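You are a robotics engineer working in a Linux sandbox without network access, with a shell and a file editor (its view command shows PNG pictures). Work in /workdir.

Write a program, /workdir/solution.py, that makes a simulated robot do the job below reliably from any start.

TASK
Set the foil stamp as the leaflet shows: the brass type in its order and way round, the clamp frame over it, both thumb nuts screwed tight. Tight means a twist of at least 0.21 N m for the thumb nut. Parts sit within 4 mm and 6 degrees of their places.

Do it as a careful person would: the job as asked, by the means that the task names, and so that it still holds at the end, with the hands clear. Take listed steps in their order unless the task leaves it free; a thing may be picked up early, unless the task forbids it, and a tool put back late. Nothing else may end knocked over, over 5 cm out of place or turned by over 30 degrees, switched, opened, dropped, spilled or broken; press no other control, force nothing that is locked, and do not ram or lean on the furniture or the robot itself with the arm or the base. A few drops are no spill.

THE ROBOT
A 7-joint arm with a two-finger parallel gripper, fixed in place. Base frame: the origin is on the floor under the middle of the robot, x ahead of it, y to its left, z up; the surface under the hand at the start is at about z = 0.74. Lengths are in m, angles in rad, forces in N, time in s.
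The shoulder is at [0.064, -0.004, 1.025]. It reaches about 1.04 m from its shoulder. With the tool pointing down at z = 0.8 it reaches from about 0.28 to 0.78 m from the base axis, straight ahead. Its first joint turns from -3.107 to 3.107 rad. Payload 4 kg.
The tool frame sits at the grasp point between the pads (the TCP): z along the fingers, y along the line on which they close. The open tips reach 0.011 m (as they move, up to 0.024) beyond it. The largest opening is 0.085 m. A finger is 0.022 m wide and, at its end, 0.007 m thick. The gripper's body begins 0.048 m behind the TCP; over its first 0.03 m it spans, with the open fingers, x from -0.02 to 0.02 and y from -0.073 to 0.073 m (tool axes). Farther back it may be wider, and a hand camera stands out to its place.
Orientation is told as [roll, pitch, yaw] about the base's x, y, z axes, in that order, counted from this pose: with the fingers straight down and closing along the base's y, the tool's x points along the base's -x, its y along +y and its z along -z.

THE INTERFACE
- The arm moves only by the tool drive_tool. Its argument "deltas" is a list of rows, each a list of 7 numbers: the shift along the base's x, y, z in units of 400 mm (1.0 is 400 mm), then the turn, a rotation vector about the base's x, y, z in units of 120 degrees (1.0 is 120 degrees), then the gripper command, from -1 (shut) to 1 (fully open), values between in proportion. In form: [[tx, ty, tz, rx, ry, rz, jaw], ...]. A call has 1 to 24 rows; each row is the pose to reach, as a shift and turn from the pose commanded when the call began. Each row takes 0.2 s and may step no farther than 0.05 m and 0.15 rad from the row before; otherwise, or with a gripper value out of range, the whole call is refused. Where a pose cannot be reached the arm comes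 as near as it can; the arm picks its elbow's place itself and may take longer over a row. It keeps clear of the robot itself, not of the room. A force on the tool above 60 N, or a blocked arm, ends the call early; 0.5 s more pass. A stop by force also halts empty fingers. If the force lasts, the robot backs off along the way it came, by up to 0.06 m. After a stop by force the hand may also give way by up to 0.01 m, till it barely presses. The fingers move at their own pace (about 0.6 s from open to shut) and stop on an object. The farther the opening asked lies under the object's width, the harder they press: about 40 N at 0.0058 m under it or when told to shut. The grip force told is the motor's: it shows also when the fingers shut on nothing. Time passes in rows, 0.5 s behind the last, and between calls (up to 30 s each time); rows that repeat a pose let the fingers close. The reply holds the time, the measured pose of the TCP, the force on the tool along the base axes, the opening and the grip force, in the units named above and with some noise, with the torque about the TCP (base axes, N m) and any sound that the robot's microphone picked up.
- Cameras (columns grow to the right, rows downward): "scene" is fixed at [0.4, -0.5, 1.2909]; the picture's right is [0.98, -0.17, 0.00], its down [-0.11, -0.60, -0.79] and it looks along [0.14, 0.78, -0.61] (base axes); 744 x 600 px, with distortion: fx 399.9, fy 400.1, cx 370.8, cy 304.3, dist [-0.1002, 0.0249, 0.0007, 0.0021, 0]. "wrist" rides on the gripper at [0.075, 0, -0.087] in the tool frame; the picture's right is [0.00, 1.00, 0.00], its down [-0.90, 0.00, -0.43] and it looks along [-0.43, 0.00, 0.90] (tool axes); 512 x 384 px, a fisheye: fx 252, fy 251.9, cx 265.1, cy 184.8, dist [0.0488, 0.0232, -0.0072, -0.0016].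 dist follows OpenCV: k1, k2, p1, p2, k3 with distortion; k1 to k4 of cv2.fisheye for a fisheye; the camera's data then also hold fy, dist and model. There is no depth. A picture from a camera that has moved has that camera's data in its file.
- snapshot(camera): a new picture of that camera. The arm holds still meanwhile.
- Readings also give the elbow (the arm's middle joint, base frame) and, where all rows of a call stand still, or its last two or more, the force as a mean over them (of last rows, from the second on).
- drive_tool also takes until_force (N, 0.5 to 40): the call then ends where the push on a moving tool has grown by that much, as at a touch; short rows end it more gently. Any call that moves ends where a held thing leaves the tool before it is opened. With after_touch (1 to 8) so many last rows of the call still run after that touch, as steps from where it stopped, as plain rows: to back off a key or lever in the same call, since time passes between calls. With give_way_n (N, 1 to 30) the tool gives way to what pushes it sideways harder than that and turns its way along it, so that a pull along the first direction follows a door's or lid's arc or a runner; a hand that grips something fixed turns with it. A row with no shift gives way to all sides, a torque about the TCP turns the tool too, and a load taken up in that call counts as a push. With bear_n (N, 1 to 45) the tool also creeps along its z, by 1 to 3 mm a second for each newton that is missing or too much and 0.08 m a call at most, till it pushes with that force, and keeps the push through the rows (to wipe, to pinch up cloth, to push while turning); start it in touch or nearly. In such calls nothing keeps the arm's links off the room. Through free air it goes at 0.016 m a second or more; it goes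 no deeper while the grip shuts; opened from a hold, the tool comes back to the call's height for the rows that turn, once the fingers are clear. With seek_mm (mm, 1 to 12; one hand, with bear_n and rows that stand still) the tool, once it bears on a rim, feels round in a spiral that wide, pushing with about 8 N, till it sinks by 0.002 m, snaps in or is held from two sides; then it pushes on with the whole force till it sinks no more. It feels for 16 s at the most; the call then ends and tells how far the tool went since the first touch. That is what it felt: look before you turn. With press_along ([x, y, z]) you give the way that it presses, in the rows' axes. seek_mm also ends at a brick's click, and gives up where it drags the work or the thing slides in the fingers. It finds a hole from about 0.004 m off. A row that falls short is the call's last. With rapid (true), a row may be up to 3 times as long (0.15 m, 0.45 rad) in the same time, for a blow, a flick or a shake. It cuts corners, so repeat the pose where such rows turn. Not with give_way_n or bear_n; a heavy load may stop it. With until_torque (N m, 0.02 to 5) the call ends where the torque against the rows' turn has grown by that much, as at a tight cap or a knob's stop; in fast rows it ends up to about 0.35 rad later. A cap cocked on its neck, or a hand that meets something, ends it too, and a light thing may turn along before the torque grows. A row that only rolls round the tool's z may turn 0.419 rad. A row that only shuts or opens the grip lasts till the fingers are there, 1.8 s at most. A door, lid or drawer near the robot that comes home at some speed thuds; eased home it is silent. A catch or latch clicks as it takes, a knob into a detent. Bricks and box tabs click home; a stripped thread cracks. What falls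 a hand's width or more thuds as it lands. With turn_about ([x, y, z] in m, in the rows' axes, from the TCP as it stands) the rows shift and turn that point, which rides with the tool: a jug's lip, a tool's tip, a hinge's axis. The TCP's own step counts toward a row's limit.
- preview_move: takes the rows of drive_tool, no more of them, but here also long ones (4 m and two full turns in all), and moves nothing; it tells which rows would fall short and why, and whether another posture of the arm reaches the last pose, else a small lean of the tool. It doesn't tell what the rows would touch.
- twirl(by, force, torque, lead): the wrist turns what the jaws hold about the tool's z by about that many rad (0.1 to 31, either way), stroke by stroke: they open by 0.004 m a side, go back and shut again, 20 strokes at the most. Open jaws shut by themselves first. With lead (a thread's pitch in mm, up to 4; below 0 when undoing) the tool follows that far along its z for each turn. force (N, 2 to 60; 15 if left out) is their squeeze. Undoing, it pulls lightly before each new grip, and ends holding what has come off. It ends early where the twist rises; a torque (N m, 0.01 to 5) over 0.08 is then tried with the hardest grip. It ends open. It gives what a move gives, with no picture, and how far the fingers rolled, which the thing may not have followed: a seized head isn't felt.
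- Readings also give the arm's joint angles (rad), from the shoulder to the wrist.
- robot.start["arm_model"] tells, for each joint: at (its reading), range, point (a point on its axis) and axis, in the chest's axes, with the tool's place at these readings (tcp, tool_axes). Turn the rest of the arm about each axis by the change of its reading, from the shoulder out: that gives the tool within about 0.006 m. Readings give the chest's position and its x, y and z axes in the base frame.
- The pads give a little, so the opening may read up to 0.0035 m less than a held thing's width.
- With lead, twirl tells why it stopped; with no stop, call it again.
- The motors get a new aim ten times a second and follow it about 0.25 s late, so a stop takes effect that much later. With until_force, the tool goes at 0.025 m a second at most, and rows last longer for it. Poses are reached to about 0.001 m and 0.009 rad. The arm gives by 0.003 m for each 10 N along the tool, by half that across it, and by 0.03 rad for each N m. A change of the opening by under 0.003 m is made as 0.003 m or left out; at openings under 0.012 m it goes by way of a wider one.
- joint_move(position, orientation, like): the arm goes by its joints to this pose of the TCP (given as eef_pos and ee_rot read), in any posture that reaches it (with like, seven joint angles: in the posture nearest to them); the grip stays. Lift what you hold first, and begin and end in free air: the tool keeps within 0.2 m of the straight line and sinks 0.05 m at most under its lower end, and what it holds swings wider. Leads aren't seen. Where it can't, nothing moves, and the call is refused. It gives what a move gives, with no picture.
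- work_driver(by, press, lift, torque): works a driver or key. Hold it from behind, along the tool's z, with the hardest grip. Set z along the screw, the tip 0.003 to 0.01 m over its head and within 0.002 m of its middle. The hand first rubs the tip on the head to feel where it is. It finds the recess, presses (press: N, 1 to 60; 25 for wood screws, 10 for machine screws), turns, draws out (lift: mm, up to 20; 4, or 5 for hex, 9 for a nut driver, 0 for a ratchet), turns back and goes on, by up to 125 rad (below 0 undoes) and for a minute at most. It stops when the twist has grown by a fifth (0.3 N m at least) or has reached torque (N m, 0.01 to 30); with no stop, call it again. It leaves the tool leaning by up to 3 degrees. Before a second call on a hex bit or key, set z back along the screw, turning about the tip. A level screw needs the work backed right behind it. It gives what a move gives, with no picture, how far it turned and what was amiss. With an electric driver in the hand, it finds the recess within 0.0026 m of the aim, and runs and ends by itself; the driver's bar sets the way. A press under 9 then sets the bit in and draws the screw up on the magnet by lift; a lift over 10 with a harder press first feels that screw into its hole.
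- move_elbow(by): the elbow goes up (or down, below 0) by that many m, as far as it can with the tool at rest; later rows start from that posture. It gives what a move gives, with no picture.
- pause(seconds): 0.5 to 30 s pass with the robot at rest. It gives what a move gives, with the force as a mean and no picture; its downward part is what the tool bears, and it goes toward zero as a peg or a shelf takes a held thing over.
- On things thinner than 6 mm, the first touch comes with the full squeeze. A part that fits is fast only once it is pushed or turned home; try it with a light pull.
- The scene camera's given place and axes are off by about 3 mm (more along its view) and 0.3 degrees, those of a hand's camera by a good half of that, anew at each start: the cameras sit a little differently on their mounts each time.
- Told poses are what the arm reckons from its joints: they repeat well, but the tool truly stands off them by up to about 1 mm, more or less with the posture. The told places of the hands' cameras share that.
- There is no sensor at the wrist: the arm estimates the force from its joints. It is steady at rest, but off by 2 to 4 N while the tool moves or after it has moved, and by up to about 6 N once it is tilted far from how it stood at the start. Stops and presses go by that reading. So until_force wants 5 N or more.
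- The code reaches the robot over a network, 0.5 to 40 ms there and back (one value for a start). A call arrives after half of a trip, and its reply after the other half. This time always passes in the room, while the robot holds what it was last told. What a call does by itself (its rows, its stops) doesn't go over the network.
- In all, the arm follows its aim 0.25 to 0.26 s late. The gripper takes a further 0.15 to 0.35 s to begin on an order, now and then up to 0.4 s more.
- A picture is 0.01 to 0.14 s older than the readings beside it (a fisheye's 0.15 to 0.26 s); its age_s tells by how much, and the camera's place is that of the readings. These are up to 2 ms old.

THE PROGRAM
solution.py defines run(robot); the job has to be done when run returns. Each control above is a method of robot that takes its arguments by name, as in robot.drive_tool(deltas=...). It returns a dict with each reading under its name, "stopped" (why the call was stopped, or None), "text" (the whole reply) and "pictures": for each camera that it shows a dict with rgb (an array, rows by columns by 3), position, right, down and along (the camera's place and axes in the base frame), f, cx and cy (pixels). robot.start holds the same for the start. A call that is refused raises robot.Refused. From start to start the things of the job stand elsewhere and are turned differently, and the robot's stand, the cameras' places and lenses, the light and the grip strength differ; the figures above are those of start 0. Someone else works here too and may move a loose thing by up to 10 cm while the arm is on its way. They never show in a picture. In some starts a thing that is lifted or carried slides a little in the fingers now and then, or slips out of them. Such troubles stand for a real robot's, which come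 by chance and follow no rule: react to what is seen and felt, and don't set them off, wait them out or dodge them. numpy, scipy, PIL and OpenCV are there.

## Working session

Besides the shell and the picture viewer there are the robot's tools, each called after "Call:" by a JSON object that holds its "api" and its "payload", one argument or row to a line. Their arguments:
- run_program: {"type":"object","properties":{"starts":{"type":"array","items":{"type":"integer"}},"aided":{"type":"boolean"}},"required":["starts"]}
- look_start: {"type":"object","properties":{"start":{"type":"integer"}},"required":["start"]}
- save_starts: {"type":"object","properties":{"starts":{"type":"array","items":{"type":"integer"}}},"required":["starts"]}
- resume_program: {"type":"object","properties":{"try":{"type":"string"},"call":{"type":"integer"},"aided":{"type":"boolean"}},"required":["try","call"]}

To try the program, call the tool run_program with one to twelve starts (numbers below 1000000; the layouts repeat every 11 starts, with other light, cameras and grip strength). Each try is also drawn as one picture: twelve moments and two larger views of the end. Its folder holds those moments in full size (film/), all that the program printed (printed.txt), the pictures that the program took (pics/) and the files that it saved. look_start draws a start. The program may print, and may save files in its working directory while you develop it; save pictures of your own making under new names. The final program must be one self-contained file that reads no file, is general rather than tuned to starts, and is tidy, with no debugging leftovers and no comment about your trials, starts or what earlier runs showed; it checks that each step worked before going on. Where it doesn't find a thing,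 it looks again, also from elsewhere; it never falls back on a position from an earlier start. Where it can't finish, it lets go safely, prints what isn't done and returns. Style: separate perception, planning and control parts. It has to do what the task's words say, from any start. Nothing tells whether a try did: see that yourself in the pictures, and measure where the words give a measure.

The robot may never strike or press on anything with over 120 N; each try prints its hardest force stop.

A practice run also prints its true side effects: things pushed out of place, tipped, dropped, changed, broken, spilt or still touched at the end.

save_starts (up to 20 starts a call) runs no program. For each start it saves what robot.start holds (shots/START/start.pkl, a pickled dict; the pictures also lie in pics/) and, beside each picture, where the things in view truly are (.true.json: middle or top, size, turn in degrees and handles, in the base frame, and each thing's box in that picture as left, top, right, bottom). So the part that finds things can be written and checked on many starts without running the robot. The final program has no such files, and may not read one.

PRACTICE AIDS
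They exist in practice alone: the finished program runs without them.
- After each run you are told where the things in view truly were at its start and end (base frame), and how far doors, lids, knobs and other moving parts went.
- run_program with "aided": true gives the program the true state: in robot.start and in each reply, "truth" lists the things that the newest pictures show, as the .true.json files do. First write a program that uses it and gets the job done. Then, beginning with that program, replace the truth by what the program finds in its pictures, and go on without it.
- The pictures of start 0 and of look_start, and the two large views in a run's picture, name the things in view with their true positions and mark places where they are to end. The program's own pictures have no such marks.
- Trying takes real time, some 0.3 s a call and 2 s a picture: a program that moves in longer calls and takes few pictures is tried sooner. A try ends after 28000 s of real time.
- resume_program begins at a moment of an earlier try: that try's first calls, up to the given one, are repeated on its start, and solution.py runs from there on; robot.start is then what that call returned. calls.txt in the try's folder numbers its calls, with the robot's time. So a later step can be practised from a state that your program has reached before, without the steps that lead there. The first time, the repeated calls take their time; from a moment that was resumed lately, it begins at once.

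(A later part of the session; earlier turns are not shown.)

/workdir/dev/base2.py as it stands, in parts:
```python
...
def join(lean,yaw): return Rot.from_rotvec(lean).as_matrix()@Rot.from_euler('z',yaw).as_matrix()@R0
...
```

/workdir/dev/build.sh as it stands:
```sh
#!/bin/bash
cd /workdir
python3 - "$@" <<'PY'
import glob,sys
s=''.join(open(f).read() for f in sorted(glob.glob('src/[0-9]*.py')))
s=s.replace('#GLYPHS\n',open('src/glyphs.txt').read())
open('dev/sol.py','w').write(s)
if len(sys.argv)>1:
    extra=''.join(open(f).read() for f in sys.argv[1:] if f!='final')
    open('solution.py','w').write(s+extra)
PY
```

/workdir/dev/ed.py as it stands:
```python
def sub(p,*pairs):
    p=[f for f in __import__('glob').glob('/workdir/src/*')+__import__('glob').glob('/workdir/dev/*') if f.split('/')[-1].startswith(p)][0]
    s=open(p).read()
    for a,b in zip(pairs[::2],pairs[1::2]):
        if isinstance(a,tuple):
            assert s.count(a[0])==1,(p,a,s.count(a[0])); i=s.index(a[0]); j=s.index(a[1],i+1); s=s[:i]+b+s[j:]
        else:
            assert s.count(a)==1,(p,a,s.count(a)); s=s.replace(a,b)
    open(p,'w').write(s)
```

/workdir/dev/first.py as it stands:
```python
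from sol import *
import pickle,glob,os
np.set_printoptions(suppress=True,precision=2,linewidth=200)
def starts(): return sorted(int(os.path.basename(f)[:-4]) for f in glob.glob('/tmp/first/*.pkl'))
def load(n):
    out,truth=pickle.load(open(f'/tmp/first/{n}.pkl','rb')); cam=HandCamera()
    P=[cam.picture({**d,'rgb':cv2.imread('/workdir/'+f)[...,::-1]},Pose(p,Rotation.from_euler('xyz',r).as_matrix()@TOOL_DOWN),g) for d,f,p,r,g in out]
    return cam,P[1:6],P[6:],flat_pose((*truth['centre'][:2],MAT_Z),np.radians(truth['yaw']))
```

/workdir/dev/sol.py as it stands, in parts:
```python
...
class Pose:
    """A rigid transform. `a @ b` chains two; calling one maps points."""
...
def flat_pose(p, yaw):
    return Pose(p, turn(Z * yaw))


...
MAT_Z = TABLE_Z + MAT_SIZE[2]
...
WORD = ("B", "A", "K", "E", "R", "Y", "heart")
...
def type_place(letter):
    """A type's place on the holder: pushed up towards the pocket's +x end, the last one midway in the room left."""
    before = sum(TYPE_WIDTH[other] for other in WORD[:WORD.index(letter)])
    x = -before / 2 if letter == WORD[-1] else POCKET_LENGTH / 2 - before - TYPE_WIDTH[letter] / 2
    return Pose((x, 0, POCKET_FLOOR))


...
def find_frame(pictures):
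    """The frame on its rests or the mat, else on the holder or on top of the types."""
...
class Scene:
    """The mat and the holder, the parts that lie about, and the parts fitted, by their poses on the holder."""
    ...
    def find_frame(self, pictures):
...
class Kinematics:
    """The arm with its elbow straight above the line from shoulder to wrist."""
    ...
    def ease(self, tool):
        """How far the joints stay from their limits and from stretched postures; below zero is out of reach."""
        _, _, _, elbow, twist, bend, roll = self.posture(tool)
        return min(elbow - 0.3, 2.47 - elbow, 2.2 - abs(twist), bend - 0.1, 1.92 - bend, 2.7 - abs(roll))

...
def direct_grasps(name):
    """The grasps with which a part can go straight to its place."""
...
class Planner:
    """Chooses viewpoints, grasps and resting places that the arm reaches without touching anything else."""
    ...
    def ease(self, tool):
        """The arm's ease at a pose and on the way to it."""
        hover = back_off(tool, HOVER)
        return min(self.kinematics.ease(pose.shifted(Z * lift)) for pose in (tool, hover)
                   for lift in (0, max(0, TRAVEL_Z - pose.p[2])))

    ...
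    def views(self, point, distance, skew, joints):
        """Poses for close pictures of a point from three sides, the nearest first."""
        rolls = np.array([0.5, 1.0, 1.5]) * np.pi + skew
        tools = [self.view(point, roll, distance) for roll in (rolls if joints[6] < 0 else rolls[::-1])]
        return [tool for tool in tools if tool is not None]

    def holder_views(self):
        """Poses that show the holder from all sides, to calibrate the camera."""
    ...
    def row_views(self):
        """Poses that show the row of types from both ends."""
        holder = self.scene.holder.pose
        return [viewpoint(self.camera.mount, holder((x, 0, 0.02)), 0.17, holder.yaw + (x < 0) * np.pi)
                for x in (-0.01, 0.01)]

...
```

Call:
{"api": "run_program", "payload": {
  "starts": [2000,2001,2002,2003,2004,2005,2006,2007,2008,2009,2010,2011]
}}

```text
start 2000: the program ran to its end; ended at 1203 s after 585 calls; force stops 0; side effects: none; picture: runs/030_start2000/film.png
truly, at the start (base frame, m): brass heart type middle [0.783, 0.195, 0.76], turned 65.0 degrees; brass y type middle [0.648, 0.444, 0.752], turned 122.0 degrees; brass r type middle [0.704, -0.188, 0.76], turned -86.0 degrees; brass e type middle [0.494, 0.27, 0.749], turned 166.0 degrees; brass k type middle [0.67, -0.277, 0.76], turned -45.0 degrees; brass a type middle [0.778, 0.083, 0.76], turned 71.0 degrees; brass b type middle [0.688, 0.278, 0.76], turned 99.0 degrees; clamp frame middle [0.587, 0.05, 0.758], turned -90.0 degrees; thumb nut middle [0.45, -0.039, 0.746], turned 61.0 degrees; thumb nut middle [0.523, -0.119, 0.754], turned 140.0 degrees
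truly, at the end (base frame, m): brass heart type middle [0.693, 0.116, 0.768], turned -90.0 degrees; brass y type middle [0.693, 0.089, 0.768], turned -90.0 degrees; brass r type middle [0.692, 0.067, 0.768], turned -90.0 degrees; brass e type middle [0.692, 0.047, 0.768], turned -90.0 degrees; brass k type middle [0.692, 0.027, 0.768], turned -90.0 degrees; brass a type middle [0.692, 0.003, 0.768], turned -90.0 degrees; brass b type middle [0.692, -0.02, 0.768], turned -90.0 degrees; clamp frame middle [0.693, 0.051, 0.764], turned -90.0 degrees; thumb nut middle [0.692, 0.17, 0.772], turned -175.0 degrees; thumb nut middle [0.692, -0.07, 0.772], turned 112.0 degrees; type holder middle [0.692, 0.05, 0.763], turned -90.0 degrees; type work board middle [0.672, 0.05, 0.748], turned -90.0 degrees; foil stamp leaflet middle [0.939, 0.05, 0.873], turned -90.0 degrees
The stamp is set and both thumb nuts are tight.

start 2001: the program ran to its end; ended at 1210 s after 591 calls; force stops 0; side effects: none; picture: runs/030_start2001/film.png
truly, at the start (base frame, m): brass heart type middle [0.752, 0.117, 0.76], turned -4.0 degrees; brass y type middle [0.689, 0.32, 0.76], turned 126.0 degrees; brass r type middle [0.634, -0.227, 0.76], turned 162.0 degrees; brass e type middle [0.545, 0.168, 0.76], turned -84.0 degrees; brass k type middle [0.769, -0.283, 0.76], turned -157.0 degrees; brass a type middle [0.771, 0.062, 0.76], turned 170.0 degrees; brass b type middle [0.751, 0.242, 0.76], turned -111.0 degrees; clamp frame middle [0.587, 0.0, 0.758], turned -90.0 degrees; thumb nut middle [0.563, -0.284, 0.754], turned 140.0 degrees; thumb nut middle [0.497, -0.171, 0.746], turned -30.0 degrees
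truly, at the end (base frame, m): brass heart type middle [0.692, 0.065, 0.768], turned -91.0 degrees; brass y type middle [0.692, 0.039, 0.768], turned -91.0 degrees; brass r type middle [0.692, 0.016, 0.768], turned -90.0 degrees; brass e type middle [0.693, -0.004, 0.768], turned -90.0 degrees; brass k type middle [0.692, -0.024, 0.768], turned -90.0 degrees; brass a type middle [0.693, -0.048, 0.768], turned -90.0 degrees; brass b type middle [0.693, -0.071, 0.768], turned -90.0 degrees; clamp frame middle [0.693, -0.001, 0.764], turned -90.0 degrees; thumb nut middle [0.693, 0.12, 0.772], turned 30.0 degrees; thumb nut middle [0.692, -0.12, 0.772], turned 42.0 degrees; type holder middle [0.692, 0.0, 0.763], turned -90.0 degrees; type work board middle [0.672, 0.0, 0.748], turned -90.0 degrees; foil stamp leaflet middle [0.94, 0.002, 0.873], turned -90.0 degrees
Trouble: the arm was stopped on its way (stopped in row 10: the held thing left the tool; the commanded pose is now the measured one).
Trouble: the arm was stopped on its way (stopped in row 4: the held thing left the tool; the commanded pose is now the measured one).
The stamp is set and both thumb nuts are tight.

start 2002: the program ran to its end; ended at 1069 s after 495 calls; force stops 0; side effects: none; picture: runs/030_start2002/film.png
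truly, at the start (base frame, m): brass heart type middle [0.732, 0.223, 0.76], turned 112.0 degrees; brass y type middle [0.698, 0.332, 0.76], turned 139.0 degrees; brass r type middle [0.675, -0.265, 0.756], turned -169.0 degrees; brass e type middle [0.49, 0.326, 0.76], turned -152.0 degrees; brass k type middle [0.733, -0.236, 0.76], turned 148.0 degrees; brass a type middle [0.745, 0.157, 0.76], turned -6.0 degrees; brass b type middle [0.587, 0.478, 0.752], turned -92.0 degrees; clamp frame middle [0.537, 0.1, 0.758], turned -90.0 degrees; thumb nut middle [0.547, -0.245, 0.754], turned -69.0 degrees; thumb nut middle [0.335, -0.108, 0.746], turned 108.0 degrees; type work board middle [0.622, 0.1, 0.748], turned -90.0 degrees; type holder middle [0.642, 0.1, 0.763], turned -90.0 degrees
truly, at the end (base frame, m): brass heart type middle [0.642, 0.165, 0.768], turned -90.0 degrees; brass y type middle [0.642, 0.139, 0.768], turned -91.0 degrees; brass r type middle [0.642, 0.116, 0.768], turned -90.0 degrees; brass e type middle [0.642, 0.097, 0.768], turned -90.0 degrees; brass k type middle [0.642, 0.076, 0.768], turned -90.0 degrees; brass a type middle [0.642, 0.052, 0.768], turned -90.0 degrees; brass b type middle [0.642, 0.03, 0.768], turned -90.0 degrees; clamp frame middle [0.642, 0.1, 0.764], turned -90.0 degrees; thumb nut middle [0.642, -0.02, 0.772], turned 152.0 degrees; thumb nut middle [0.642, 0.22, 0.772], turned -1.0 degrees; type holder middle [0.642, 0.1, 0.763], turned -90.0 degrees; type work board middle [0.622, 0.1, 0.748], turned -90.0 degrees; foil stamp leaflet middle [0.898, 0.107, 0.873], turned -91.0 degrees
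The stamp is set and both thumb nuts are tight.

start 2003: the program ran to its end; ended at 1156 s after 551 calls; force stops 0; side effects: none; picture: runs/030_start2003/film.png
truly, at the start (base frame, m): brass heart type middle [0.752, 0.139, 0.76], turned -81.0 degrees; brass y type middle [0.699, 0.388, 0.76], turned -142.0 degrees; brass r type middle [0.755, -0.178, 0.76], turned -55.0 degrees; brass e type middle [0.556, 0.42, 0.76], turned 126.0 degrees; brass k type middle [0.585, -0.235, 0.76], turned -44.0 degrees; brass a type middle [0.743, 0.052, 0.76], turned 13.0 degrees; brass b type middle [0.607, 0.432, 0.76], turned 123.0 degrees; clamp frame middle [0.537, 0.1, 0.758], turned -90.0 degrees; thumb nut middle [0.394, -0.084, 0.746], turned 82.0 degrees; thumb nut middle [0.495, -0.09, 0.754], turned -47.0 degrees; type work board middle [0.622, 0.1, 0.748], turned -90.0 degrees; type holder middle [0.642, 0.1, 0.763], turned -90.0 degrees
truly, at the end (base frame, m): brass heart type middle [0.641, 0.166, 0.768], turned -90.0 degrees; brass y type middle [0.641, 0.139, 0.768], turned -90.0 degrees; brass r type middle [0.641, 0.116, 0.768], turned -90.0 degrees; brass e type middle [0.641, 0.097, 0.768], turned -90.0 degrees; brass k type middle [0.642, 0.076, 0.768], turned -90.0 degrees; brass a type middle [0.642, 0.052, 0.768], turned -90.0 degrees; brass b type middle [0.642, 0.03, 0.768], turned -90.0 degrees; clamp frame middle [0.642, 0.099, 0.764], turned -90.0 degrees; thumb nut middle [0.642, 0.22, 0.772], turned 40.0 degrees; thumb nut middle [0.642, -0.02, 0.772], turned -96.0 degrees; type holder middle [0.642, 0.1, 0.763], turned -90.0 degrees; type work board middle [0.622, 0.1, 0.748], turned -90.0 degrees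; foil stamp leaflet middle [0.899, 0.097, 0.873], turned -90.0 degrees
Trouble: the arm was stopped on its way (stopped in row 9: the held thing left the tool; the commanded pose is now the measured one).
Trouble: the arm was stopped on its way (stopped in row 9: the held thing left the tool; the commanded pose is now the measured one).
The stamp is set and both thumb nuts are tight.

start 2004: the program ran to its end; ended at 1353 s after 674 calls; force stops 0; side effects: none; picture: runs/030_start2004/film.png
truly, at the start (base frame, m): brass heart type middle [0.728, 0.075, 0.76], turned 6.0 degrees; brass y type middle [0.584, 0.283, 0.76], turned -20.0 degrees; brass r type middle [0.696, -0.235, 0.76], turned -117.0 degrees; brass e type middle [0.549, 0.347, 0.76], turned -170.0 degrees; brass k type middle [0.574, -0.238, 0.76], turned -99.0 degrees; brass a type middle [0.589, -0.112, 0.76], turned 148.0 degrees; brass b type middle [0.713, 0.413, 0.76], turned 166.0 degrees; clamp frame middle [0.537, 0.1, 0.758], turned -90.0 degrees; thumb nut middle [0.343, -0.035, 0.746], turned -93.0 degrees; thumb nut middle [0.422, -0.141, 0.746], turned -139.0 degrees; type work board middle [0.622, 0.1, 0.748], turned -90.0 degrees; type holder middle [0.642, 0.1, 0.763], turned -90.0 degrees
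truly, at the end (base frame, m): brass heart type middle [0.641, 0.165, 0.768], turned -90.0 degrees; brass y type middle [0.642, 0.139, 0.768], turned -90.0 degrees; brass r type middle [0.642, 0.116, 0.768], turned -90.0 degrees; brass e type middle [0.642, 0.097, 0.768], turned -90.0 degrees; brass k type middle [0.641, 0.077, 0.768], turned -90.0 degrees; brass a type middle [0.641, 0.053, 0.768], turned -90.0 degrees; brass b type middle [0.641, 0.03, 0.768], turned -90.0 degrees; clamp frame middle [0.642, 0.101, 0.764], turned -90.0 degrees; thumb nut middle [0.642, 0.22, 0.772], turned -91.0 degrees; thumb nut middle [0.642, -0.02, 0.772], turned -75.0 degrees; type holder middle [0.642, 0.1, 0.763], turned -90.0 degrees; type work board middle [0.622, 0.1, 0.748], turned -90.0 degrees; foil stamp leaflet middle [0.889, 0.094, 0.873], turned -91.0 degrees
Trouble: the arm was stopped on its way (stopped in row 8: the held thing left the tool; the commanded pose is now the measured one).
Trouble: the arm was stopped on its way (stopped in row 4: the held thing left the tool; the commanded pose is now the measured one).
Trouble: the arm was stopped on its way (stopped in row 4: the held thing left the tool; the commanded pose is now the measured one).
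Trouble: the arm was stopped on its way (stopped in row 11: the held thing left the tool; the commanded pose is now the measured one).
Trouble: the arm was stopped on its way (stopped in row 1: the held thing left the tool; the commanded pose is now the measured one).
The stamp is set and both thumb nuts are tight.

start 2005: the program ran to its end; ended at 1152 s after 532 calls; force stops 0; side effects: none; picture: runs/030_start2005/film.png
truly, at the start (base frame, m): brass heart type middle [0.734, 0.222, 0.76], turned 178.0 degrees; brass y type middle [0.755, 0.335, 0.76], turned -18.0 degrees; brass r type middle [0.677, -0.224, 0.76], turned 94.0 degrees; brass e type middle [0.423, 0.271, 0.752], turned -104.0 degrees; brass k type middle [0.675, -0.171, 0.76], turned 24.0 degrees; brass a type middle [0.748, -0.039, 0.76], turned -13.0 degrees; brass b type middle [0.629, 0.431, 0.76], turned -179.0 degrees; clamp frame middle [0.537, 0.1, 0.758], turned -90.0 degrees; thumb nut middle [0.511, -0.075, 0.754], turned 170.0 degrees; thumb nut middle [0.468, -0.199, 0.752], turned -41.0 degrees; type work board middle [0.622, 0.1, 0.748], turned -90.0 degrees; type holder middle [0.642, 0.1, 0.763], turned -90.0 degrees
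truly, at the end (base frame, m): brass heart type middle [0.642, 0.166, 0.768], turned -90.0 degrees; brass y type middle [0.641, 0.139, 0.768], turned -90.0 degrees; brass r type middle [0.641, 0.116, 0.768], turned -90.0 degrees; brass e type middle [0.641, 0.097, 0.768], turned -90.0 degrees; brass k type middle [0.641, 0.076, 0.768], turned -90.0 degrees; brass a type middle [0.641, 0.052, 0.768], turned -90.0 degrees; brass b type middle [0.641, 0.03, 0.768], turned -90.0 degrees; clamp frame middle [0.641, 0.1, 0.764], turned -90.0 degrees; thumb nut middle [0.642, -0.02, 0.772], turned 116.0 degrees; thumb nut middle [0.642, 0.22, 0.772], turned 3.0 degrees; type holder middle [0.642, 0.1, 0.763], turned -90.0 degrees; type work board middle [0.622, 0.1, 0.748], turned -90.0 degrees; foil stamp leaflet middle [0.89, 0.05, 0.873], turned -90.0 degrees
Trouble: the arm was stopped on its way (stopped in row 8: the held thing left the tool; the commanded pose is now the measured one).
The stamp is set and both thumb nuts are tight.

start 2006: the program ran to its end; ended at 1091 s after 487 calls; force stops 0; side effects: none; picture: runs/030_start2006/film.png
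truly, at the start (base frame, m): brass heart type middle [0.735, 0.199, 0.76], turned 162.0 degrees; brass y type middle [0.598, 0.368, 0.76], turned 91.0 degrees; brass r type middle [0.621, -0.264, 0.76], turned 170.0 degrees; brass e type middle [0.552, 0.413, 0.756], turned -141.0 degrees; brass k type middle [0.581, -0.187, 0.76], turned 107.0 degrees; brass a type middle [0.746, -0.095, 0.76], turned -121.0 degrees; brass b type middle [0.714, 0.342, 0.76], turned -148.0 degrees; clamp frame middle [0.537, 0.05, 0.758], turned -90.0 degrees; thumb nut middle [0.554, -0.284, 0.754], turned 2.0 degrees; thumb nut middle [0.386, -0.165, 0.746], turned 73.0 degrees
truly, at the end (base frame, m): brass heart type middle [0.641, 0.116, 0.768], turned -90.0 degrees; brass y type middle [0.641, 0.089, 0.768], turned -90.0 degrees; brass r type middle [0.641, 0.066, 0.768], turned -90.0 degrees; brass e type middle [0.641, 0.047, 0.768], turned -90.0 degrees; brass k type middle [0.641, 0.026, 0.768], turned -90.0 degrees; brass a type middle [0.641, 0.002, 0.768], turned -90.0 degrees; brass b type middle [0.641, -0.02, 0.768], turned -90.0 degrees; clamp frame middle [0.642, 0.049, 0.764], turned -90.0 degrees; thumb nut middle [0.641, -0.07, 0.772], turned 130.0 degrees; thumb nut middle [0.642, 0.17, 0.772], turned -9.0 degrees; type holder middle [0.642, 0.05, 0.763], turned -90.0 degrees; type work board middle [0.622, 0.05, 0.748], turned -90.0 degrees; foil stamp leaflet middle [0.899, 0.022, 0.873], turned -90.0 degrees
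The stamp is set and both thumb nuts are tight.

start 2007: the program ran to its end; ended at 1161 s after 542 calls; force stops 0; side effects: none; picture: runs/030_start2007/film.png
truly, at the start (base frame, m): brass heart type middle [0.597, 0.089, 0.76], turned -149.0 degrees; brass y type middle [0.626, 0.228, 0.76], turned 14.0 degrees; brass r type middle [0.612, -0.359, 0.76], turned -18.0 degrees; brass e type middle [0.55, 0.283, 0.752], turned -125.0 degrees; brass k type middle [0.736, -0.367, 0.76], turned -7.0 degrees; brass a type middle [0.727, -0.07, 0.76], turned 163.0 degrees; brass b type middle [0.719, 0.277, 0.75], turned 86.0 degrees; clamp frame middle [0.537, -0.1, 0.758], turned -90.0 degrees; thumb nut middle [0.543, -0.492, 0.746], turned 123.0 degrees; thumb nut middle [0.507, -0.44, 0.754], turned -16.0 degrees
truly, at the end (base frame, m): brass heart type middle [0.643, -0.034, 0.768], turned -90.0 degrees; brass y type middle [0.643, -0.061, 0.768], turned -90.0 degrees; brass r type middle [0.643, -0.083, 0.768], turned -90.0 degrees; brass e type middle [0.642, -0.103, 0.768], turned -90.0 degrees; brass k type middle [0.643, -0.123, 0.768], turned -90.0 degrees; brass a type middle [0.643, -0.147, 0.768], turned -90.0 degrees; brass b type middle [0.643, -0.17, 0.768], turned -90.0 degrees; clamp frame middle [0.643, -0.098, 0.764], turned -90.0 degrees; thumb nut middle [0.643, -0.219, 0.772], turned -47.0 degrees; thumb nut middle [0.643, 0.021, 0.772], turned 17.0 degrees; type holder middle [0.643, -0.099, 0.763], turned -90.0 degrees; type work board middle [0.622, -0.1, 0.748], turned -90.0 degrees; foil stamp leaflet middle [0.888, -0.076, 0.873], turned -90.0 degrees
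The stamp is set and both thumb nuts are tight.

start 2008: the program ran to its end; ended at 1103 s after 494 calls; force stops 0; side effects: none; picture: runs/030_start2008/film.png
truly, at the start (base frame, m): brass heart type middle [0.739, 0.231, 0.76], turned 101.0 degrees; brass y type middle [0.741, 0.366, 0.76], turned -9.0 degrees; brass r type middle [0.746, -0.192, 0.76], turned 162.0 degrees; brass e type middle [0.602, 0.34, 0.76], turned -90.0 degrees; brass k type middle [0.788, -0.245, 0.76], turned -159.0 degrees; brass a type middle [0.699, -0.126, 0.76], turned 180.0 degrees; brass b type middle [0.629, 0.378, 0.76], turned 71.0 degrees; clamp frame middle [0.587, 0.05, 0.758], turned -90.0 degrees; thumb nut middle [0.62, -0.335, 0.746], turned -79.0 degrees; thumb nut middle [0.537, -0.18, 0.754], turned -135.0 degrees; type work board middle [0.672, 0.05, 0.748], turned -90.0 degrees; type holder middle [0.692, 0.05, 0.763], turned -90.0 degrees
truly, at the end (base frame, m): brass heart type middle [0.692, 0.114, 0.768], turned -91.0 degrees; brass y type middle [0.692, 0.088, 0.768], turned -90.0 degrees; brass r type middle [0.692, 0.065, 0.768], turned -90.0 degrees; brass e type middle [0.693, 0.046, 0.768], turned -90.0 degrees; brass k type middle [0.692, 0.025, 0.768], turned -90.0 degrees; brass a type middle [0.692, 0.001, 0.768], turned -90.0 degrees; brass b type middle [0.693, -0.021, 0.768], turned -90.0 degrees; clamp frame middle [0.693, 0.049, 0.764], turned -90.0 degrees; thumb nut middle [0.692, 0.169, 0.772], turned -163.0 degrees; thumb nut middle [0.692, -0.071, 0.772], turned -162.0 degrees; type holder middle [0.692, 0.049, 0.763], turned -90.0 degrees; type work board middle [0.672, 0.05, 0.748], turned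 -90.0 degrees; foil stamp leaflet middle [0.941, 0.113, 0.873], turned -92.0 degrees
The stamp is set and both thumb nuts are tight.

start 2009: the program ran to its end; ended at 1115 s after 506 calls; force stops 0; side effects: none; picture: runs/030_start2009/film.png
truly, at the start (base frame, m): brass heart type middle [0.72, 0.289, 0.76], turned -172.0 degrees; brass y type middle [0.638, 0.407, 0.76], turned 33.0 degrees; brass r type middle [0.613, -0.182, 0.76], turned 104.0 degrees; brass e type middle [0.515, 0.283, 0.76], turned 41.0 degrees; brass k type middle [0.656, -0.279, 0.752], turned -136.0 degrees; brass a type middle [0.755, -0.079, 0.76], turned -23.0 degrees; brass b type middle [0.624, 0.331, 0.76], turned -69.0 degrees; clamp frame middle [0.537, 0.1, 0.758], turned -90.0 degrees; thumb nut middle [0.549, -0.069, 0.754], turned 150.0 degrees; thumb nut middle [0.482, -0.203, 0.754], turned 89.0 degrees; type work board middle [0.622, 0.1, 0.748], turned -90.0 degrees; type holder middle [0.642, 0.1, 0.763], turned -90.0 degrees
truly, at the end (base frame, m): brass heart type middle [0.641, 0.166, 0.768], turned -90.0 degrees; brass y type middle [0.642, 0.139, 0.768], turned -90.0 degrees; brass r type middle [0.642, 0.116, 0.768], turned -90.0 degrees; brass e type middle [0.641, 0.097, 0.768], turned -90.0 degrees; brass k type middle [0.642, 0.077, 0.768], turned -90.0 degrees; brass a type middle [0.642, 0.053, 0.768], turned -90.0 degrees; brass b type middle [0.641, 0.03, 0.768], turned -90.0 degrees; clamp frame middle [0.641, 0.101, 0.764], turned -90.0 degrees; thumb nut middle [0.641, -0.02, 0.772], turned -146.0 degrees; thumb nut middle [0.642, 0.22, 0.772], turned -118.0 degrees; type holder middle [0.641, 0.1, 0.763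], turned -90.0 degrees; type work board middle [0.622, 0.1, 0.748], turned -90.0 degrees; foil stamp leaflet middle [0.899, 0.078, 0.873], turned -90.0 degrees
Trouble: the arm was stopped on its way (stopped in row 8: the held thing left the tool; the commanded pose is now the measured one).
The stamp is set and both thumb nuts are tight.

start 2010: the program ran to its end; ended at 1116 s after 521 calls; force stops 0; side effects: none; picture: runs/030_start2010/film.png
truly, at the start (base frame, m): brass heart type middle [0.708, 0.058, 0.76], turned 147.0 degrees; brass y type middle [0.676, 0.383, 0.752], turned 125.0 degrees; brass r type middle [0.58, -0.222, 0.76], turned -40.0 degrees; brass e type middle [0.488, 0.207, 0.76], turned -174.0 degrees; brass k type middle [0.704, -0.237, 0.76], turned 89.0 degrees; brass a type middle [0.735, -0.017, 0.76], turned 145.0 degrees; brass b type middle [0.602, 0.334, 0.76], turned 106.0 degrees; clamp frame middle [0.537, 0.0, 0.758], turned -90.0 degrees; thumb nut middle [0.474, -0.374, 0.746], turned -28.0 degrees; thumb nut middle [0.361, -0.273, 0.746], turned -57.0 degrees; type holder middle [0.642, 0.0, 0.763], turned -90.0 degrees; type work board middle [0.622, 0.0, 0.748], turned -90.0 degrees
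truly, at the end (base frame, m): brass heart type middle [0.642, 0.064, 0.768], turned -90.0 degrees; brass y type middle [0.641, 0.038, 0.768], turned -90.0 degrees; brass r type middle [0.642, 0.015, 0.768], turned -90.0 degrees; brass e type middle [0.641, -0.004, 0.768], turned -90.0 degrees; brass k type middle [0.641, -0.024, 0.768], turned -90.0 degrees; brass a type middle [0.642, -0.048, 0.768], turned -90.0 degrees; brass b type middle [0.641, -0.071, 0.768], turned -90.0 degrees; clamp frame middle [0.641, -0.001, 0.764], turned -90.0 degrees; thumb nut middle [0.641, -0.121, 0.772], turned 163.0 degrees; thumb nut middle [0.642, 0.119, 0.772], turned -17.0 degrees; type holder middle [0.642, -0.001, 0.763], turned -90.0 degrees; type work board middle [0.622, 0.0, 0.748], turned -90.0 degrees; foil stamp leaflet middle [0.891, -0.01, 0.873], turned -88.0 degrees
Trouble: the arm was stopped on its way (stopped in row 5: the held thing left the tool; the commanded pose is now the measured one).
The stamp is set and both thumb nuts are tight.

start 2011: the program ran to its end; ended at 1228 s after 590 calls; force stops 0; side effects: none; picture: runs/030_start2011/film.png
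truly, at the start (base frame, m): brass heart type middle [0.783, 0.195, 0.76], turned 65.0 degrees; brass y type middle [0.648, 0.444, 0.752], turned 122.0 degrees; brass r type middle [0.704, -0.188, 0.76], turned -86.0 degrees; brass e type middle [0.494, 0.27, 0.749], turned 166.0 degrees; brass k type middle [0.67, -0.277, 0.76], turned -45.0 degrees; brass a type middle [0.778, 0.083, 0.76], turned 71.0 degrees; brass b type middle [0.688, 0.278, 0.76], turned 99.0 degrees; clamp frame middle [0.587, 0.05, 0.758], turned -90.0 degrees; thumb nut middle [0.45, -0.039, 0.746], turned 61.0 degrees; thumb nut middle [0.523, -0.119, 0.754], turned 140.0 degrees
truly, at the end (base frame, m): brass heart type middle [0.692, 0.115, 0.768], turned -89.0 degrees; brass y type middle [0.692, 0.089, 0.768], turned -90.0 degrees; brass r type middle [0.691, 0.066, 0.768], turned -90.0 degrees; brass e type middle [0.691, 0.046, 0.768], turned -90.0 degrees; brass k type middle [0.692, 0.026, 0.768], turned -90.0 degrees; brass a type middle [0.692, 0.002, 0.768], turned -90.0 degrees; brass b type middle [0.692, -0.02, 0.768], turned -90.0 degrees; clamp frame middle [0.692, 0.05, 0.764], turned -90.0 degrees; thumb nut middle [0.692, 0.17, 0.772], turned -168.0 degrees; thumb nut middle [0.692, -0.07, 0.772], turned -91.0 degrees; type holder middle [0.692, 0.05, 0.763], turned -90.0 degrees; type work board middle [0.672, 0.05, 0.748], turned -90.0 degrees; foil stamp leaflet middle [0.939, 0.05, 0.873], turned -90.0 degrees
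Trouble: the arm was stopped on its way (stopped in row 5: the held thing left the tool; the commanded pose is now the measured one).
The stamp is set and both thumb nuts are tight.
```

View /workdir/runs/030_start2004/film.png

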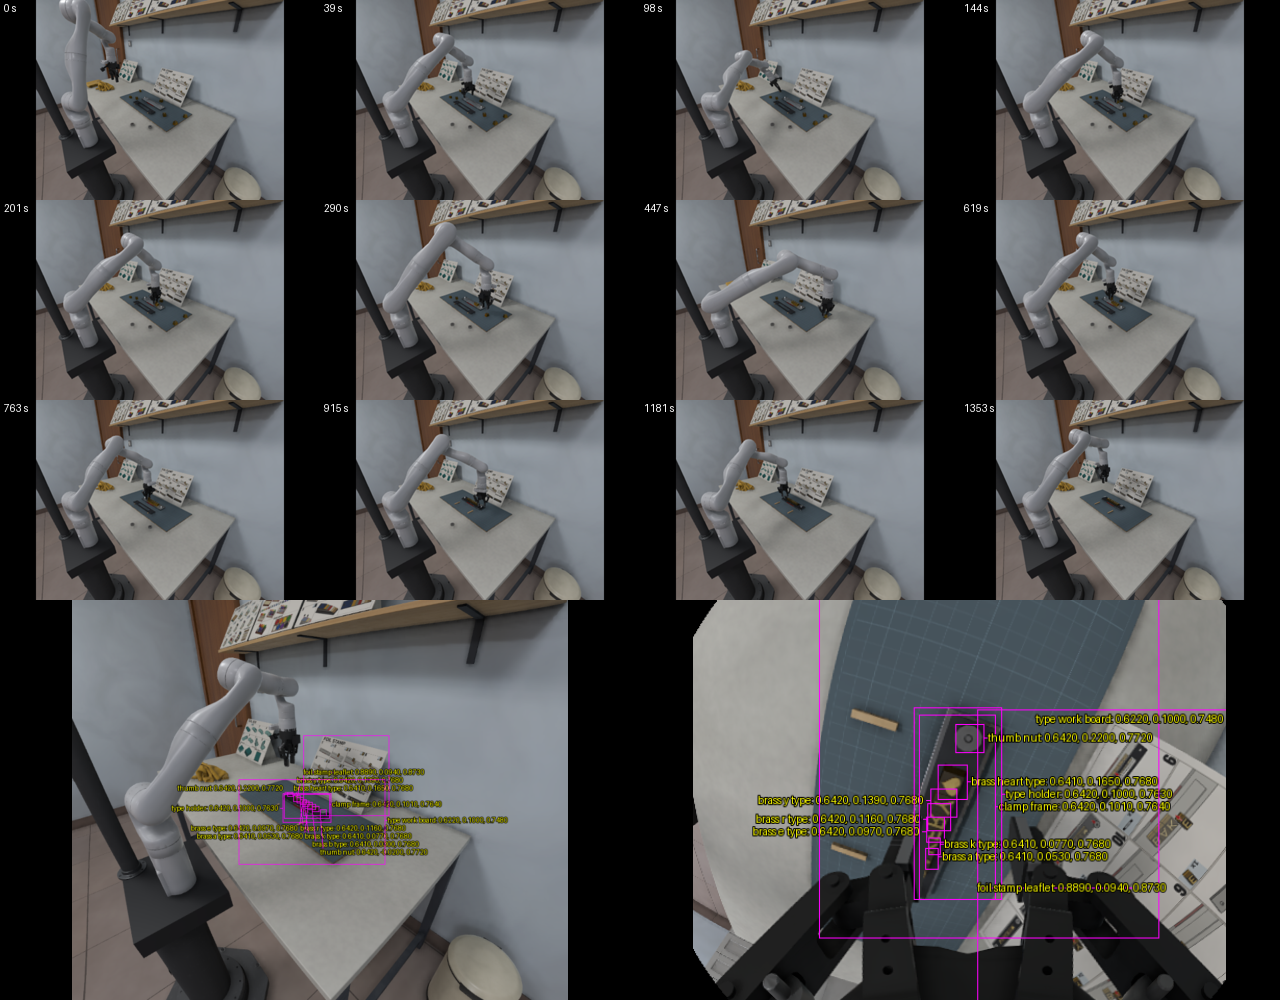

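```bash
cd /workdir; ls runs/030_start2004 runs/030_start2004/film; cat runs/030_start2004/printed.txt | cut -c1-150; grep -i twirl runs/030_start2004/calls.txt | cut -c1-250
```

```text
runs/030_start2004:
calls.txt
film
film.png
pics
printed.txt
solution.py

runs/030_start2004/film:
00_0s.png
01_39s.png
02_98s.png
03_144s.png
04_201s.png
05_290s.png
06_447s.png
07_619s.png
08_763s.png
09_915s.png
10_1181s.png
11_1353s.png
Trouble: the arm was stopped on its way (stopped in row 8: the held thing left the tool; the commanded pose is now the measured one).
Trouble: the arm was stopped on its way (stopped in row 4: the held thing left the tool; the commanded pose is now the measured one).
Trouble: the arm was stopped on its way (stopped in row 4: the held thing left the tool; the commanded pose is now the measured one).
Trouble: the arm was stopped on its way (stopped in row 11: the held thing left the tool; the commanded pose is now the measured one).
Trouble: the arm was stopped on its way (stopped in row 1: the held thing left the tool; the commanded pose is now the measured one).
The stamp is set and both thumb nuts are tight.
609 914.8 s twirl
611 976.5 s twirl
613 1043.6 s twirl
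615 1057.2 s twirl
616 1069.7 s twirl
656 1180.7 s twirl
658 1242.2 s twirl
660 1309.1 s twirl
662 1325.8 s twirl
663 1338.3 s twirl
```

```bash
cd /workdir; ls *.png dev/*.png /tmp/*leaf* 2>/dev/null | head; ls runs/030_start2004/pics | grep png | tail -8 | tr '\n' ' '; ls runs | head -8
```

```text
688_wrist.png 692_wrist.png 696_wrist.png 701_wrist.png 706_wrist.png 726_wrist.png 729_wrist.png 732_wrist.png 002_start8
003_start8
004_start8
005_start19
006_start0
006_start1
006_start10
006_start2
```

```bash
cd /workdir; cat > /tmp/v.py <<'E'
import cv2,numpy as np,glob
a=cv2.imread('/workdir/runs/030_start2004/pics/729_wrist.png')
fs=sorted(glob.glob('/workdir/runs/002_start8/pics/*wrist.png')); print(len(fs))
ims=[cv2.imread(f) for f in fs]
sc=[(cv2.Canny(i,60,150)>0).mean() for i in ims]; o=np.argsort(sc)[::-1][:3]
cv2.imwrite('/tmp/m.png',cv2.resize(np.vstack([np.hstack([a,ims[o[0]]]),np.hstack([ims[o[1]],ims[o[2]]])]),None,fx=1.4,fy=1.4,interpolation=cv2.INTER_CUBIC))
E
./py /tmp/v.py
```

```text
1Traceback (most recent call last):
  File "/tmp/v.py", line 6, in <module>
    cv2.imwrite('/tmp/m.png',cv2.resize(np.vstack([np.hstack([a,ims[o[0]]]),np.hstack([ims[o[1]],ims[o[2]]])]),None,fx=1.4,fy=1.4,interpolation=cv2.INTER_CUBIC))
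                                                                                           ~^^^
IndexError: index 1 is out of bounds for axis 0 with size 1
```

View /tmp/m.png

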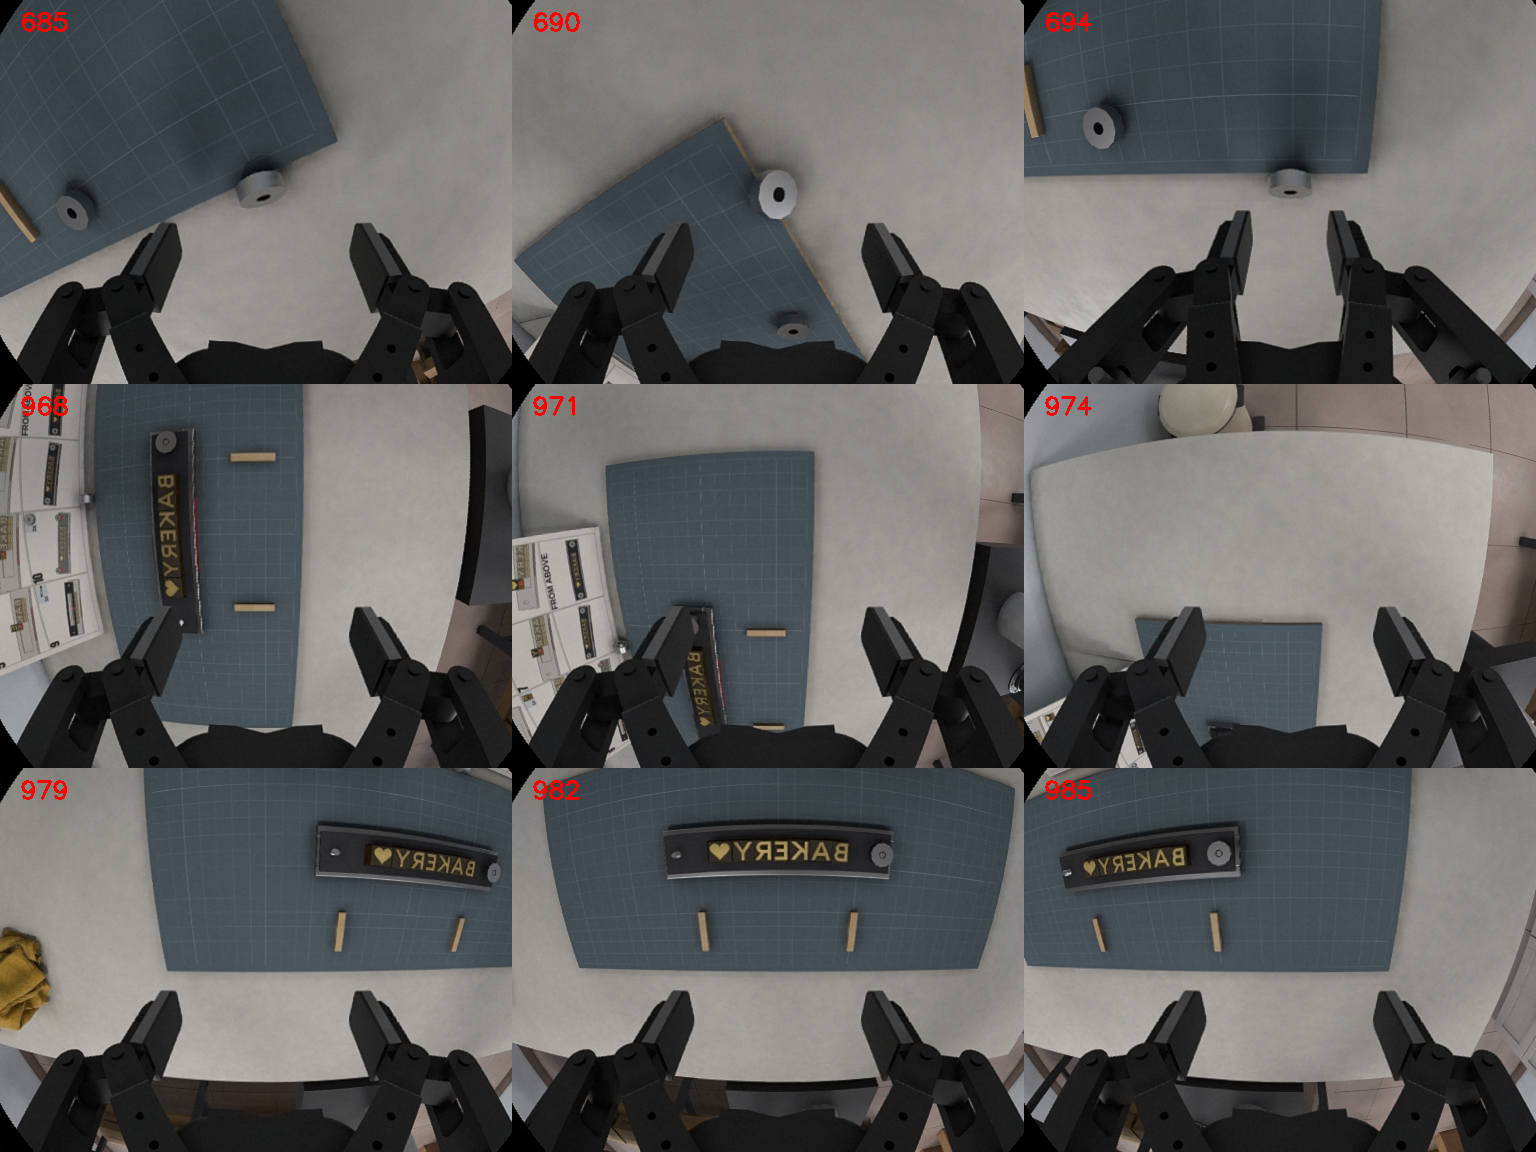

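```bash
cd /workdir; cat > /tmp/v.py <<'E'
import cv2,numpy as np,glob
a=cv2.imread('/workdir/runs/030_start2004/pics/729_wrist.png')
fs=sorted(glob.glob('/workdir/runs/00[345]_start*/pics/*wrist.png')+glob.glob('/workdir/runs/030_start2008/pics/*wrist.png')); print(len(fs))
ims=[cv2.imread(f) for f in fs]
sc=[(cv2.Canny(i,60,150)>0).mean() for i in ims]; o=np.argsort(sc)[::-1][:3]; print([fs[i] for i in o])
cv2.imwrite('/tmp/m.png',cv2.resize(np.vstack([np.hstack([a,ims[o[0]]]),np.hstack([ims[o[1]],ims[o[2]]])]),None,fx=1.4,fy=1.4,interpolation=cv2.INTER_CUBIC))
E
./py /tmp/v.py
```

```text
237
['/workdir/runs/003_start8/pics/015_wrist.png', '/workdir/runs/003_start8/pics/005_wrist.png', '/workdir/runs/003_start8/pics/019_wrist.png']
```

View /tmp/m.png

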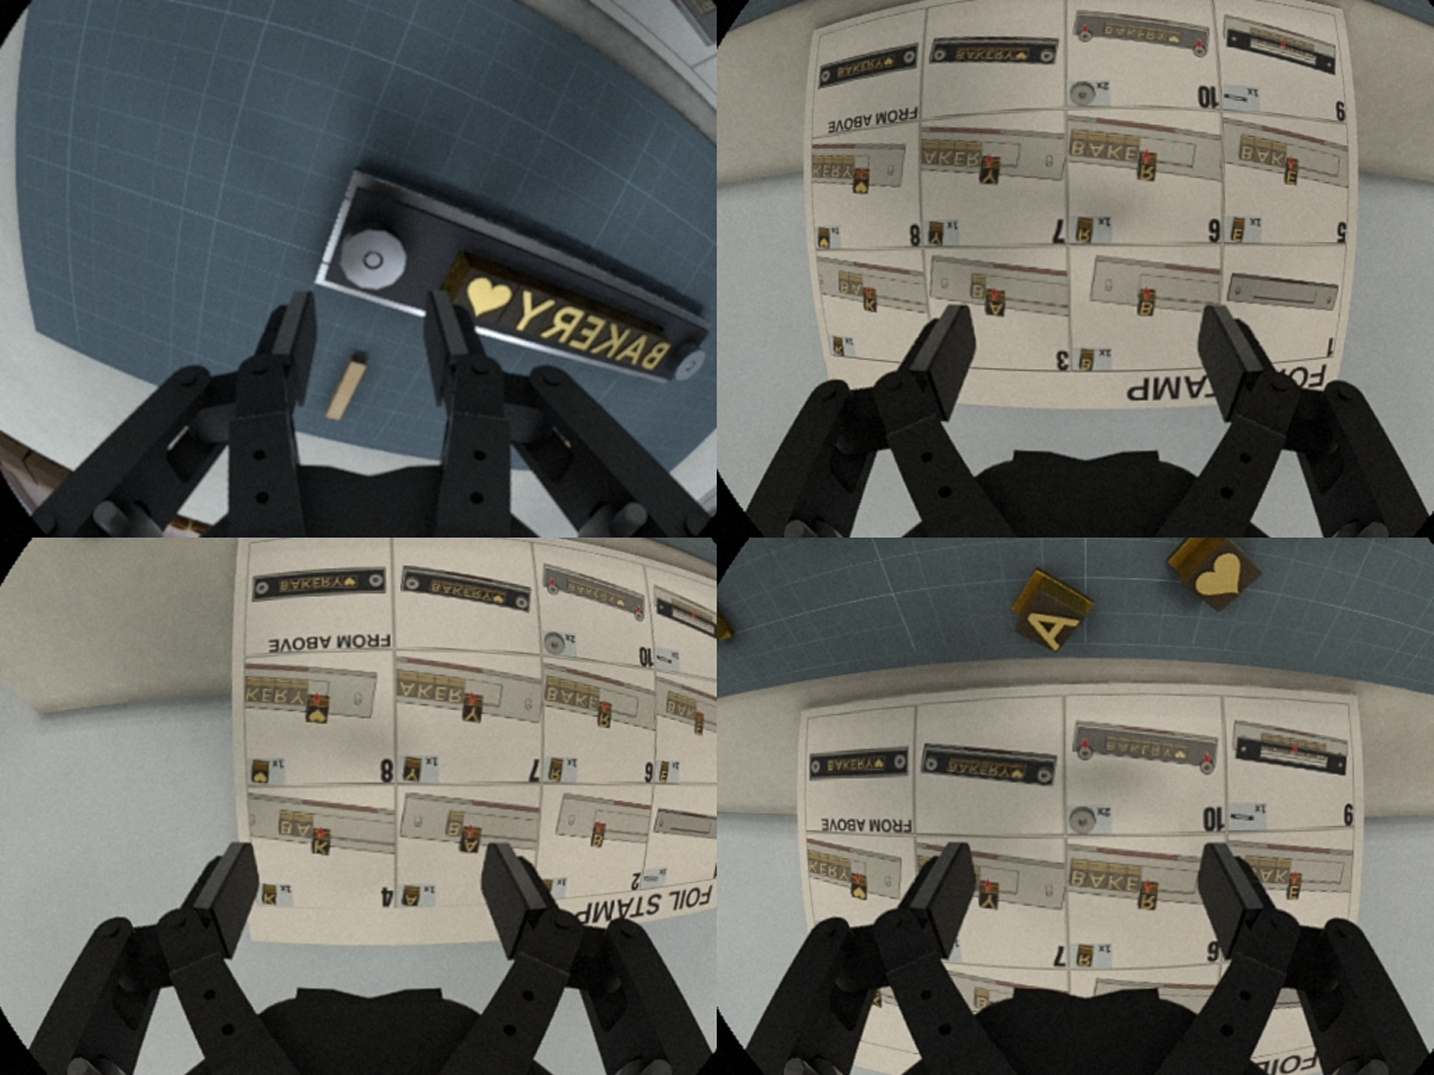

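```bash
cd /workdir; cat > /tmp/e.py <<'E'
import sys; sys.path.insert(0,'/workdir/dev')
from ed import sub
sub('40_','''        if target.name == "frame":
            self.find_frame(pictures)
''','''        if not pictures:
            target.looks += 1
            return
        if target.name == "frame":
            self.find_frame(pictures)
''')
sub('70_','''self.reading["fingers rolled"]''','''self.reading.get("fingers rolled", 0.0)''')
E
./py /tmp/e.py; dev/build.sh; ls shots | head -30 | tr '\n' ' '; cat > dev/p1.py <<'E'
from first import *
import sys
starts_=[pickle.load(open(f,'rb')) for f in sorted(glob.glob('/workdir/shots/*/start.pkl'))]
print(len(starts_),{tuple(np.round(Kinematics(s).shoulder,2)) for s in starts_})
cam,S,C,T=load(0)
for s in (min(starts_,key=lambda s:Kinematics(s).shoulder[2]),max(starts_,key=lambda s:Kinematics(s).shoulder[2])):
  kin=Kinematics(s); print(kin.shoulder)
  for hx in (.542,.592,.642,.692,.742,.792):
    row=[]
    for hy in (-.25,-.15,0,.15,.25):
        sc=Scene(); sc.mat.pose=flat_pose((hx-.02,hy,MAT_Z),-np.pi/2); sc.holder.pose=flat_pose((hx,hy,MAT_Z),-np.pi/2); pl=Planner(kin,cam,sc); H=sc.holder.pose
        et=min(pl.ease(H@type_place(l)@g.hold) for l in WORD for g in direct_grasps(l))
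        ef=min(pl.ease(H@Pose(Z*.013)@g.hold) for g in direct_grasps('frame'))
        er=min(pl.ease(t) for t in pl.row_views()); nv=min(len(pl.views(H((x,0,.03)),.15,0,np.zeros(7))) for x in (-.12,.12))
        row.append(f"{et:5.2f} {ef:5.2f} {er:5.2f} {len(pl.holder_views())} {nv}")
    print(hx,' | '.join(row))
E
./py dev/p1.py
```

```text
0 1 10 11 12 13 14 15 16 17 18 19 2 3 4 5 6 7 8 9 20 {(np.float64(0.06), np.float64(0.0), np.float64(1.02))}
[0.06 0.   1.02]
0.542  0.55  0.61  0.63 6 3 |  0.61  0.62  0.75 6 3 |  0.60  0.58  0.71 6 3 |  0.61  0.62  0.75 6 3 |  0.55  0.61  0.63 5 3
0.592  0.59  0.65  0.67 6 3 |  0.72  0.73  0.83 6 3 |  0.71  0.69  0.81 6 3 |  0.72  0.73  0.83 6 3 |  0.59  0.65  0.67 6 3
0.642  0.54  0.66  0.64 6 3 |  0.77  0.83  0.75 6 3 |  0.83  0.81  0.80 6 3 |  0.78  0.83  0.75 6 3 |  0.55  0.66  0.64 6 3
0.692  0.16  0.34  0.31 5 3 |  0.50  0.59  0.55 6 3 |  0.71  0.73  0.67 6 3 |  0.51  0.59  0.55 6 3 |  0.17  0.34  0.31 5 3
0.742 -0.30 -0.30 -0.30 4 3 |  0.04  0.19  0.14 5 3 |  0.37  0.40  0.33 6 3 |  0.05  0.19  0.13 5 3 | -0.30 -0.30 -0.30 4 3
0.792 -0.30 -0.30 -0.30 2 3 | -0.30 -0.30 -0.30 3 3 | -0.30 -0.30 -0.30 4 3 | -0.30 -0.30 -0.30 3 3 | -0.30 -0.30 -0.30 1 3
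[0.06 0.   1.02]
0.542  0.55  0.61  0.63 6 3 |  0.61  0.62  0.75 6 3 |  0.60  0.58  0.71 6 3 |  0.61  0.62  0.75 6 3 |  0.55  0.61  0.63 5 3
0.592  0.59  0.65  0.67 6 3 |  0.72  0.73  0.83 6 3 |  0.71  0.69  0.81 6 3 |  0.72  0.73  0.83 6 3 |  0.59  0.65  0.67 6 3
0.642  0.54  0.66  0.64 6 3 |  0.77  0.84  0.75 6 3 |  0.83  0.81  0.81 6 3 |  0.78  0.84  0.75 6 3 |  0.55  0.66  0.64 6 3
0.692  0.16  0.34  0.32 5 3 |  0.50  0.59  0.56 6 3 |  0.71  0.73  0.67 6 3 |  0.51  0.59  0.55 6 3 |  0.17  0.34  0.31 5 3
0.742 -0.30 -0.30 -0.30 4 3 |  0.04  0.20  0.14 5 3 |  0.37  0.40  0.33 6 3 |  0.05  0.20  0.13 5 3 | -0.30 -0.30 -0.30 4 3
0.792 -0.30 -0.30 -0.30 2 3 | -0.30 -0.30 -0.30 3 3 | -0.30 -0.30 -0.30 4 3 | -0.30 -0.30 -0.30 3 3 | -0.30 -0.30 -0.30 2 3
```

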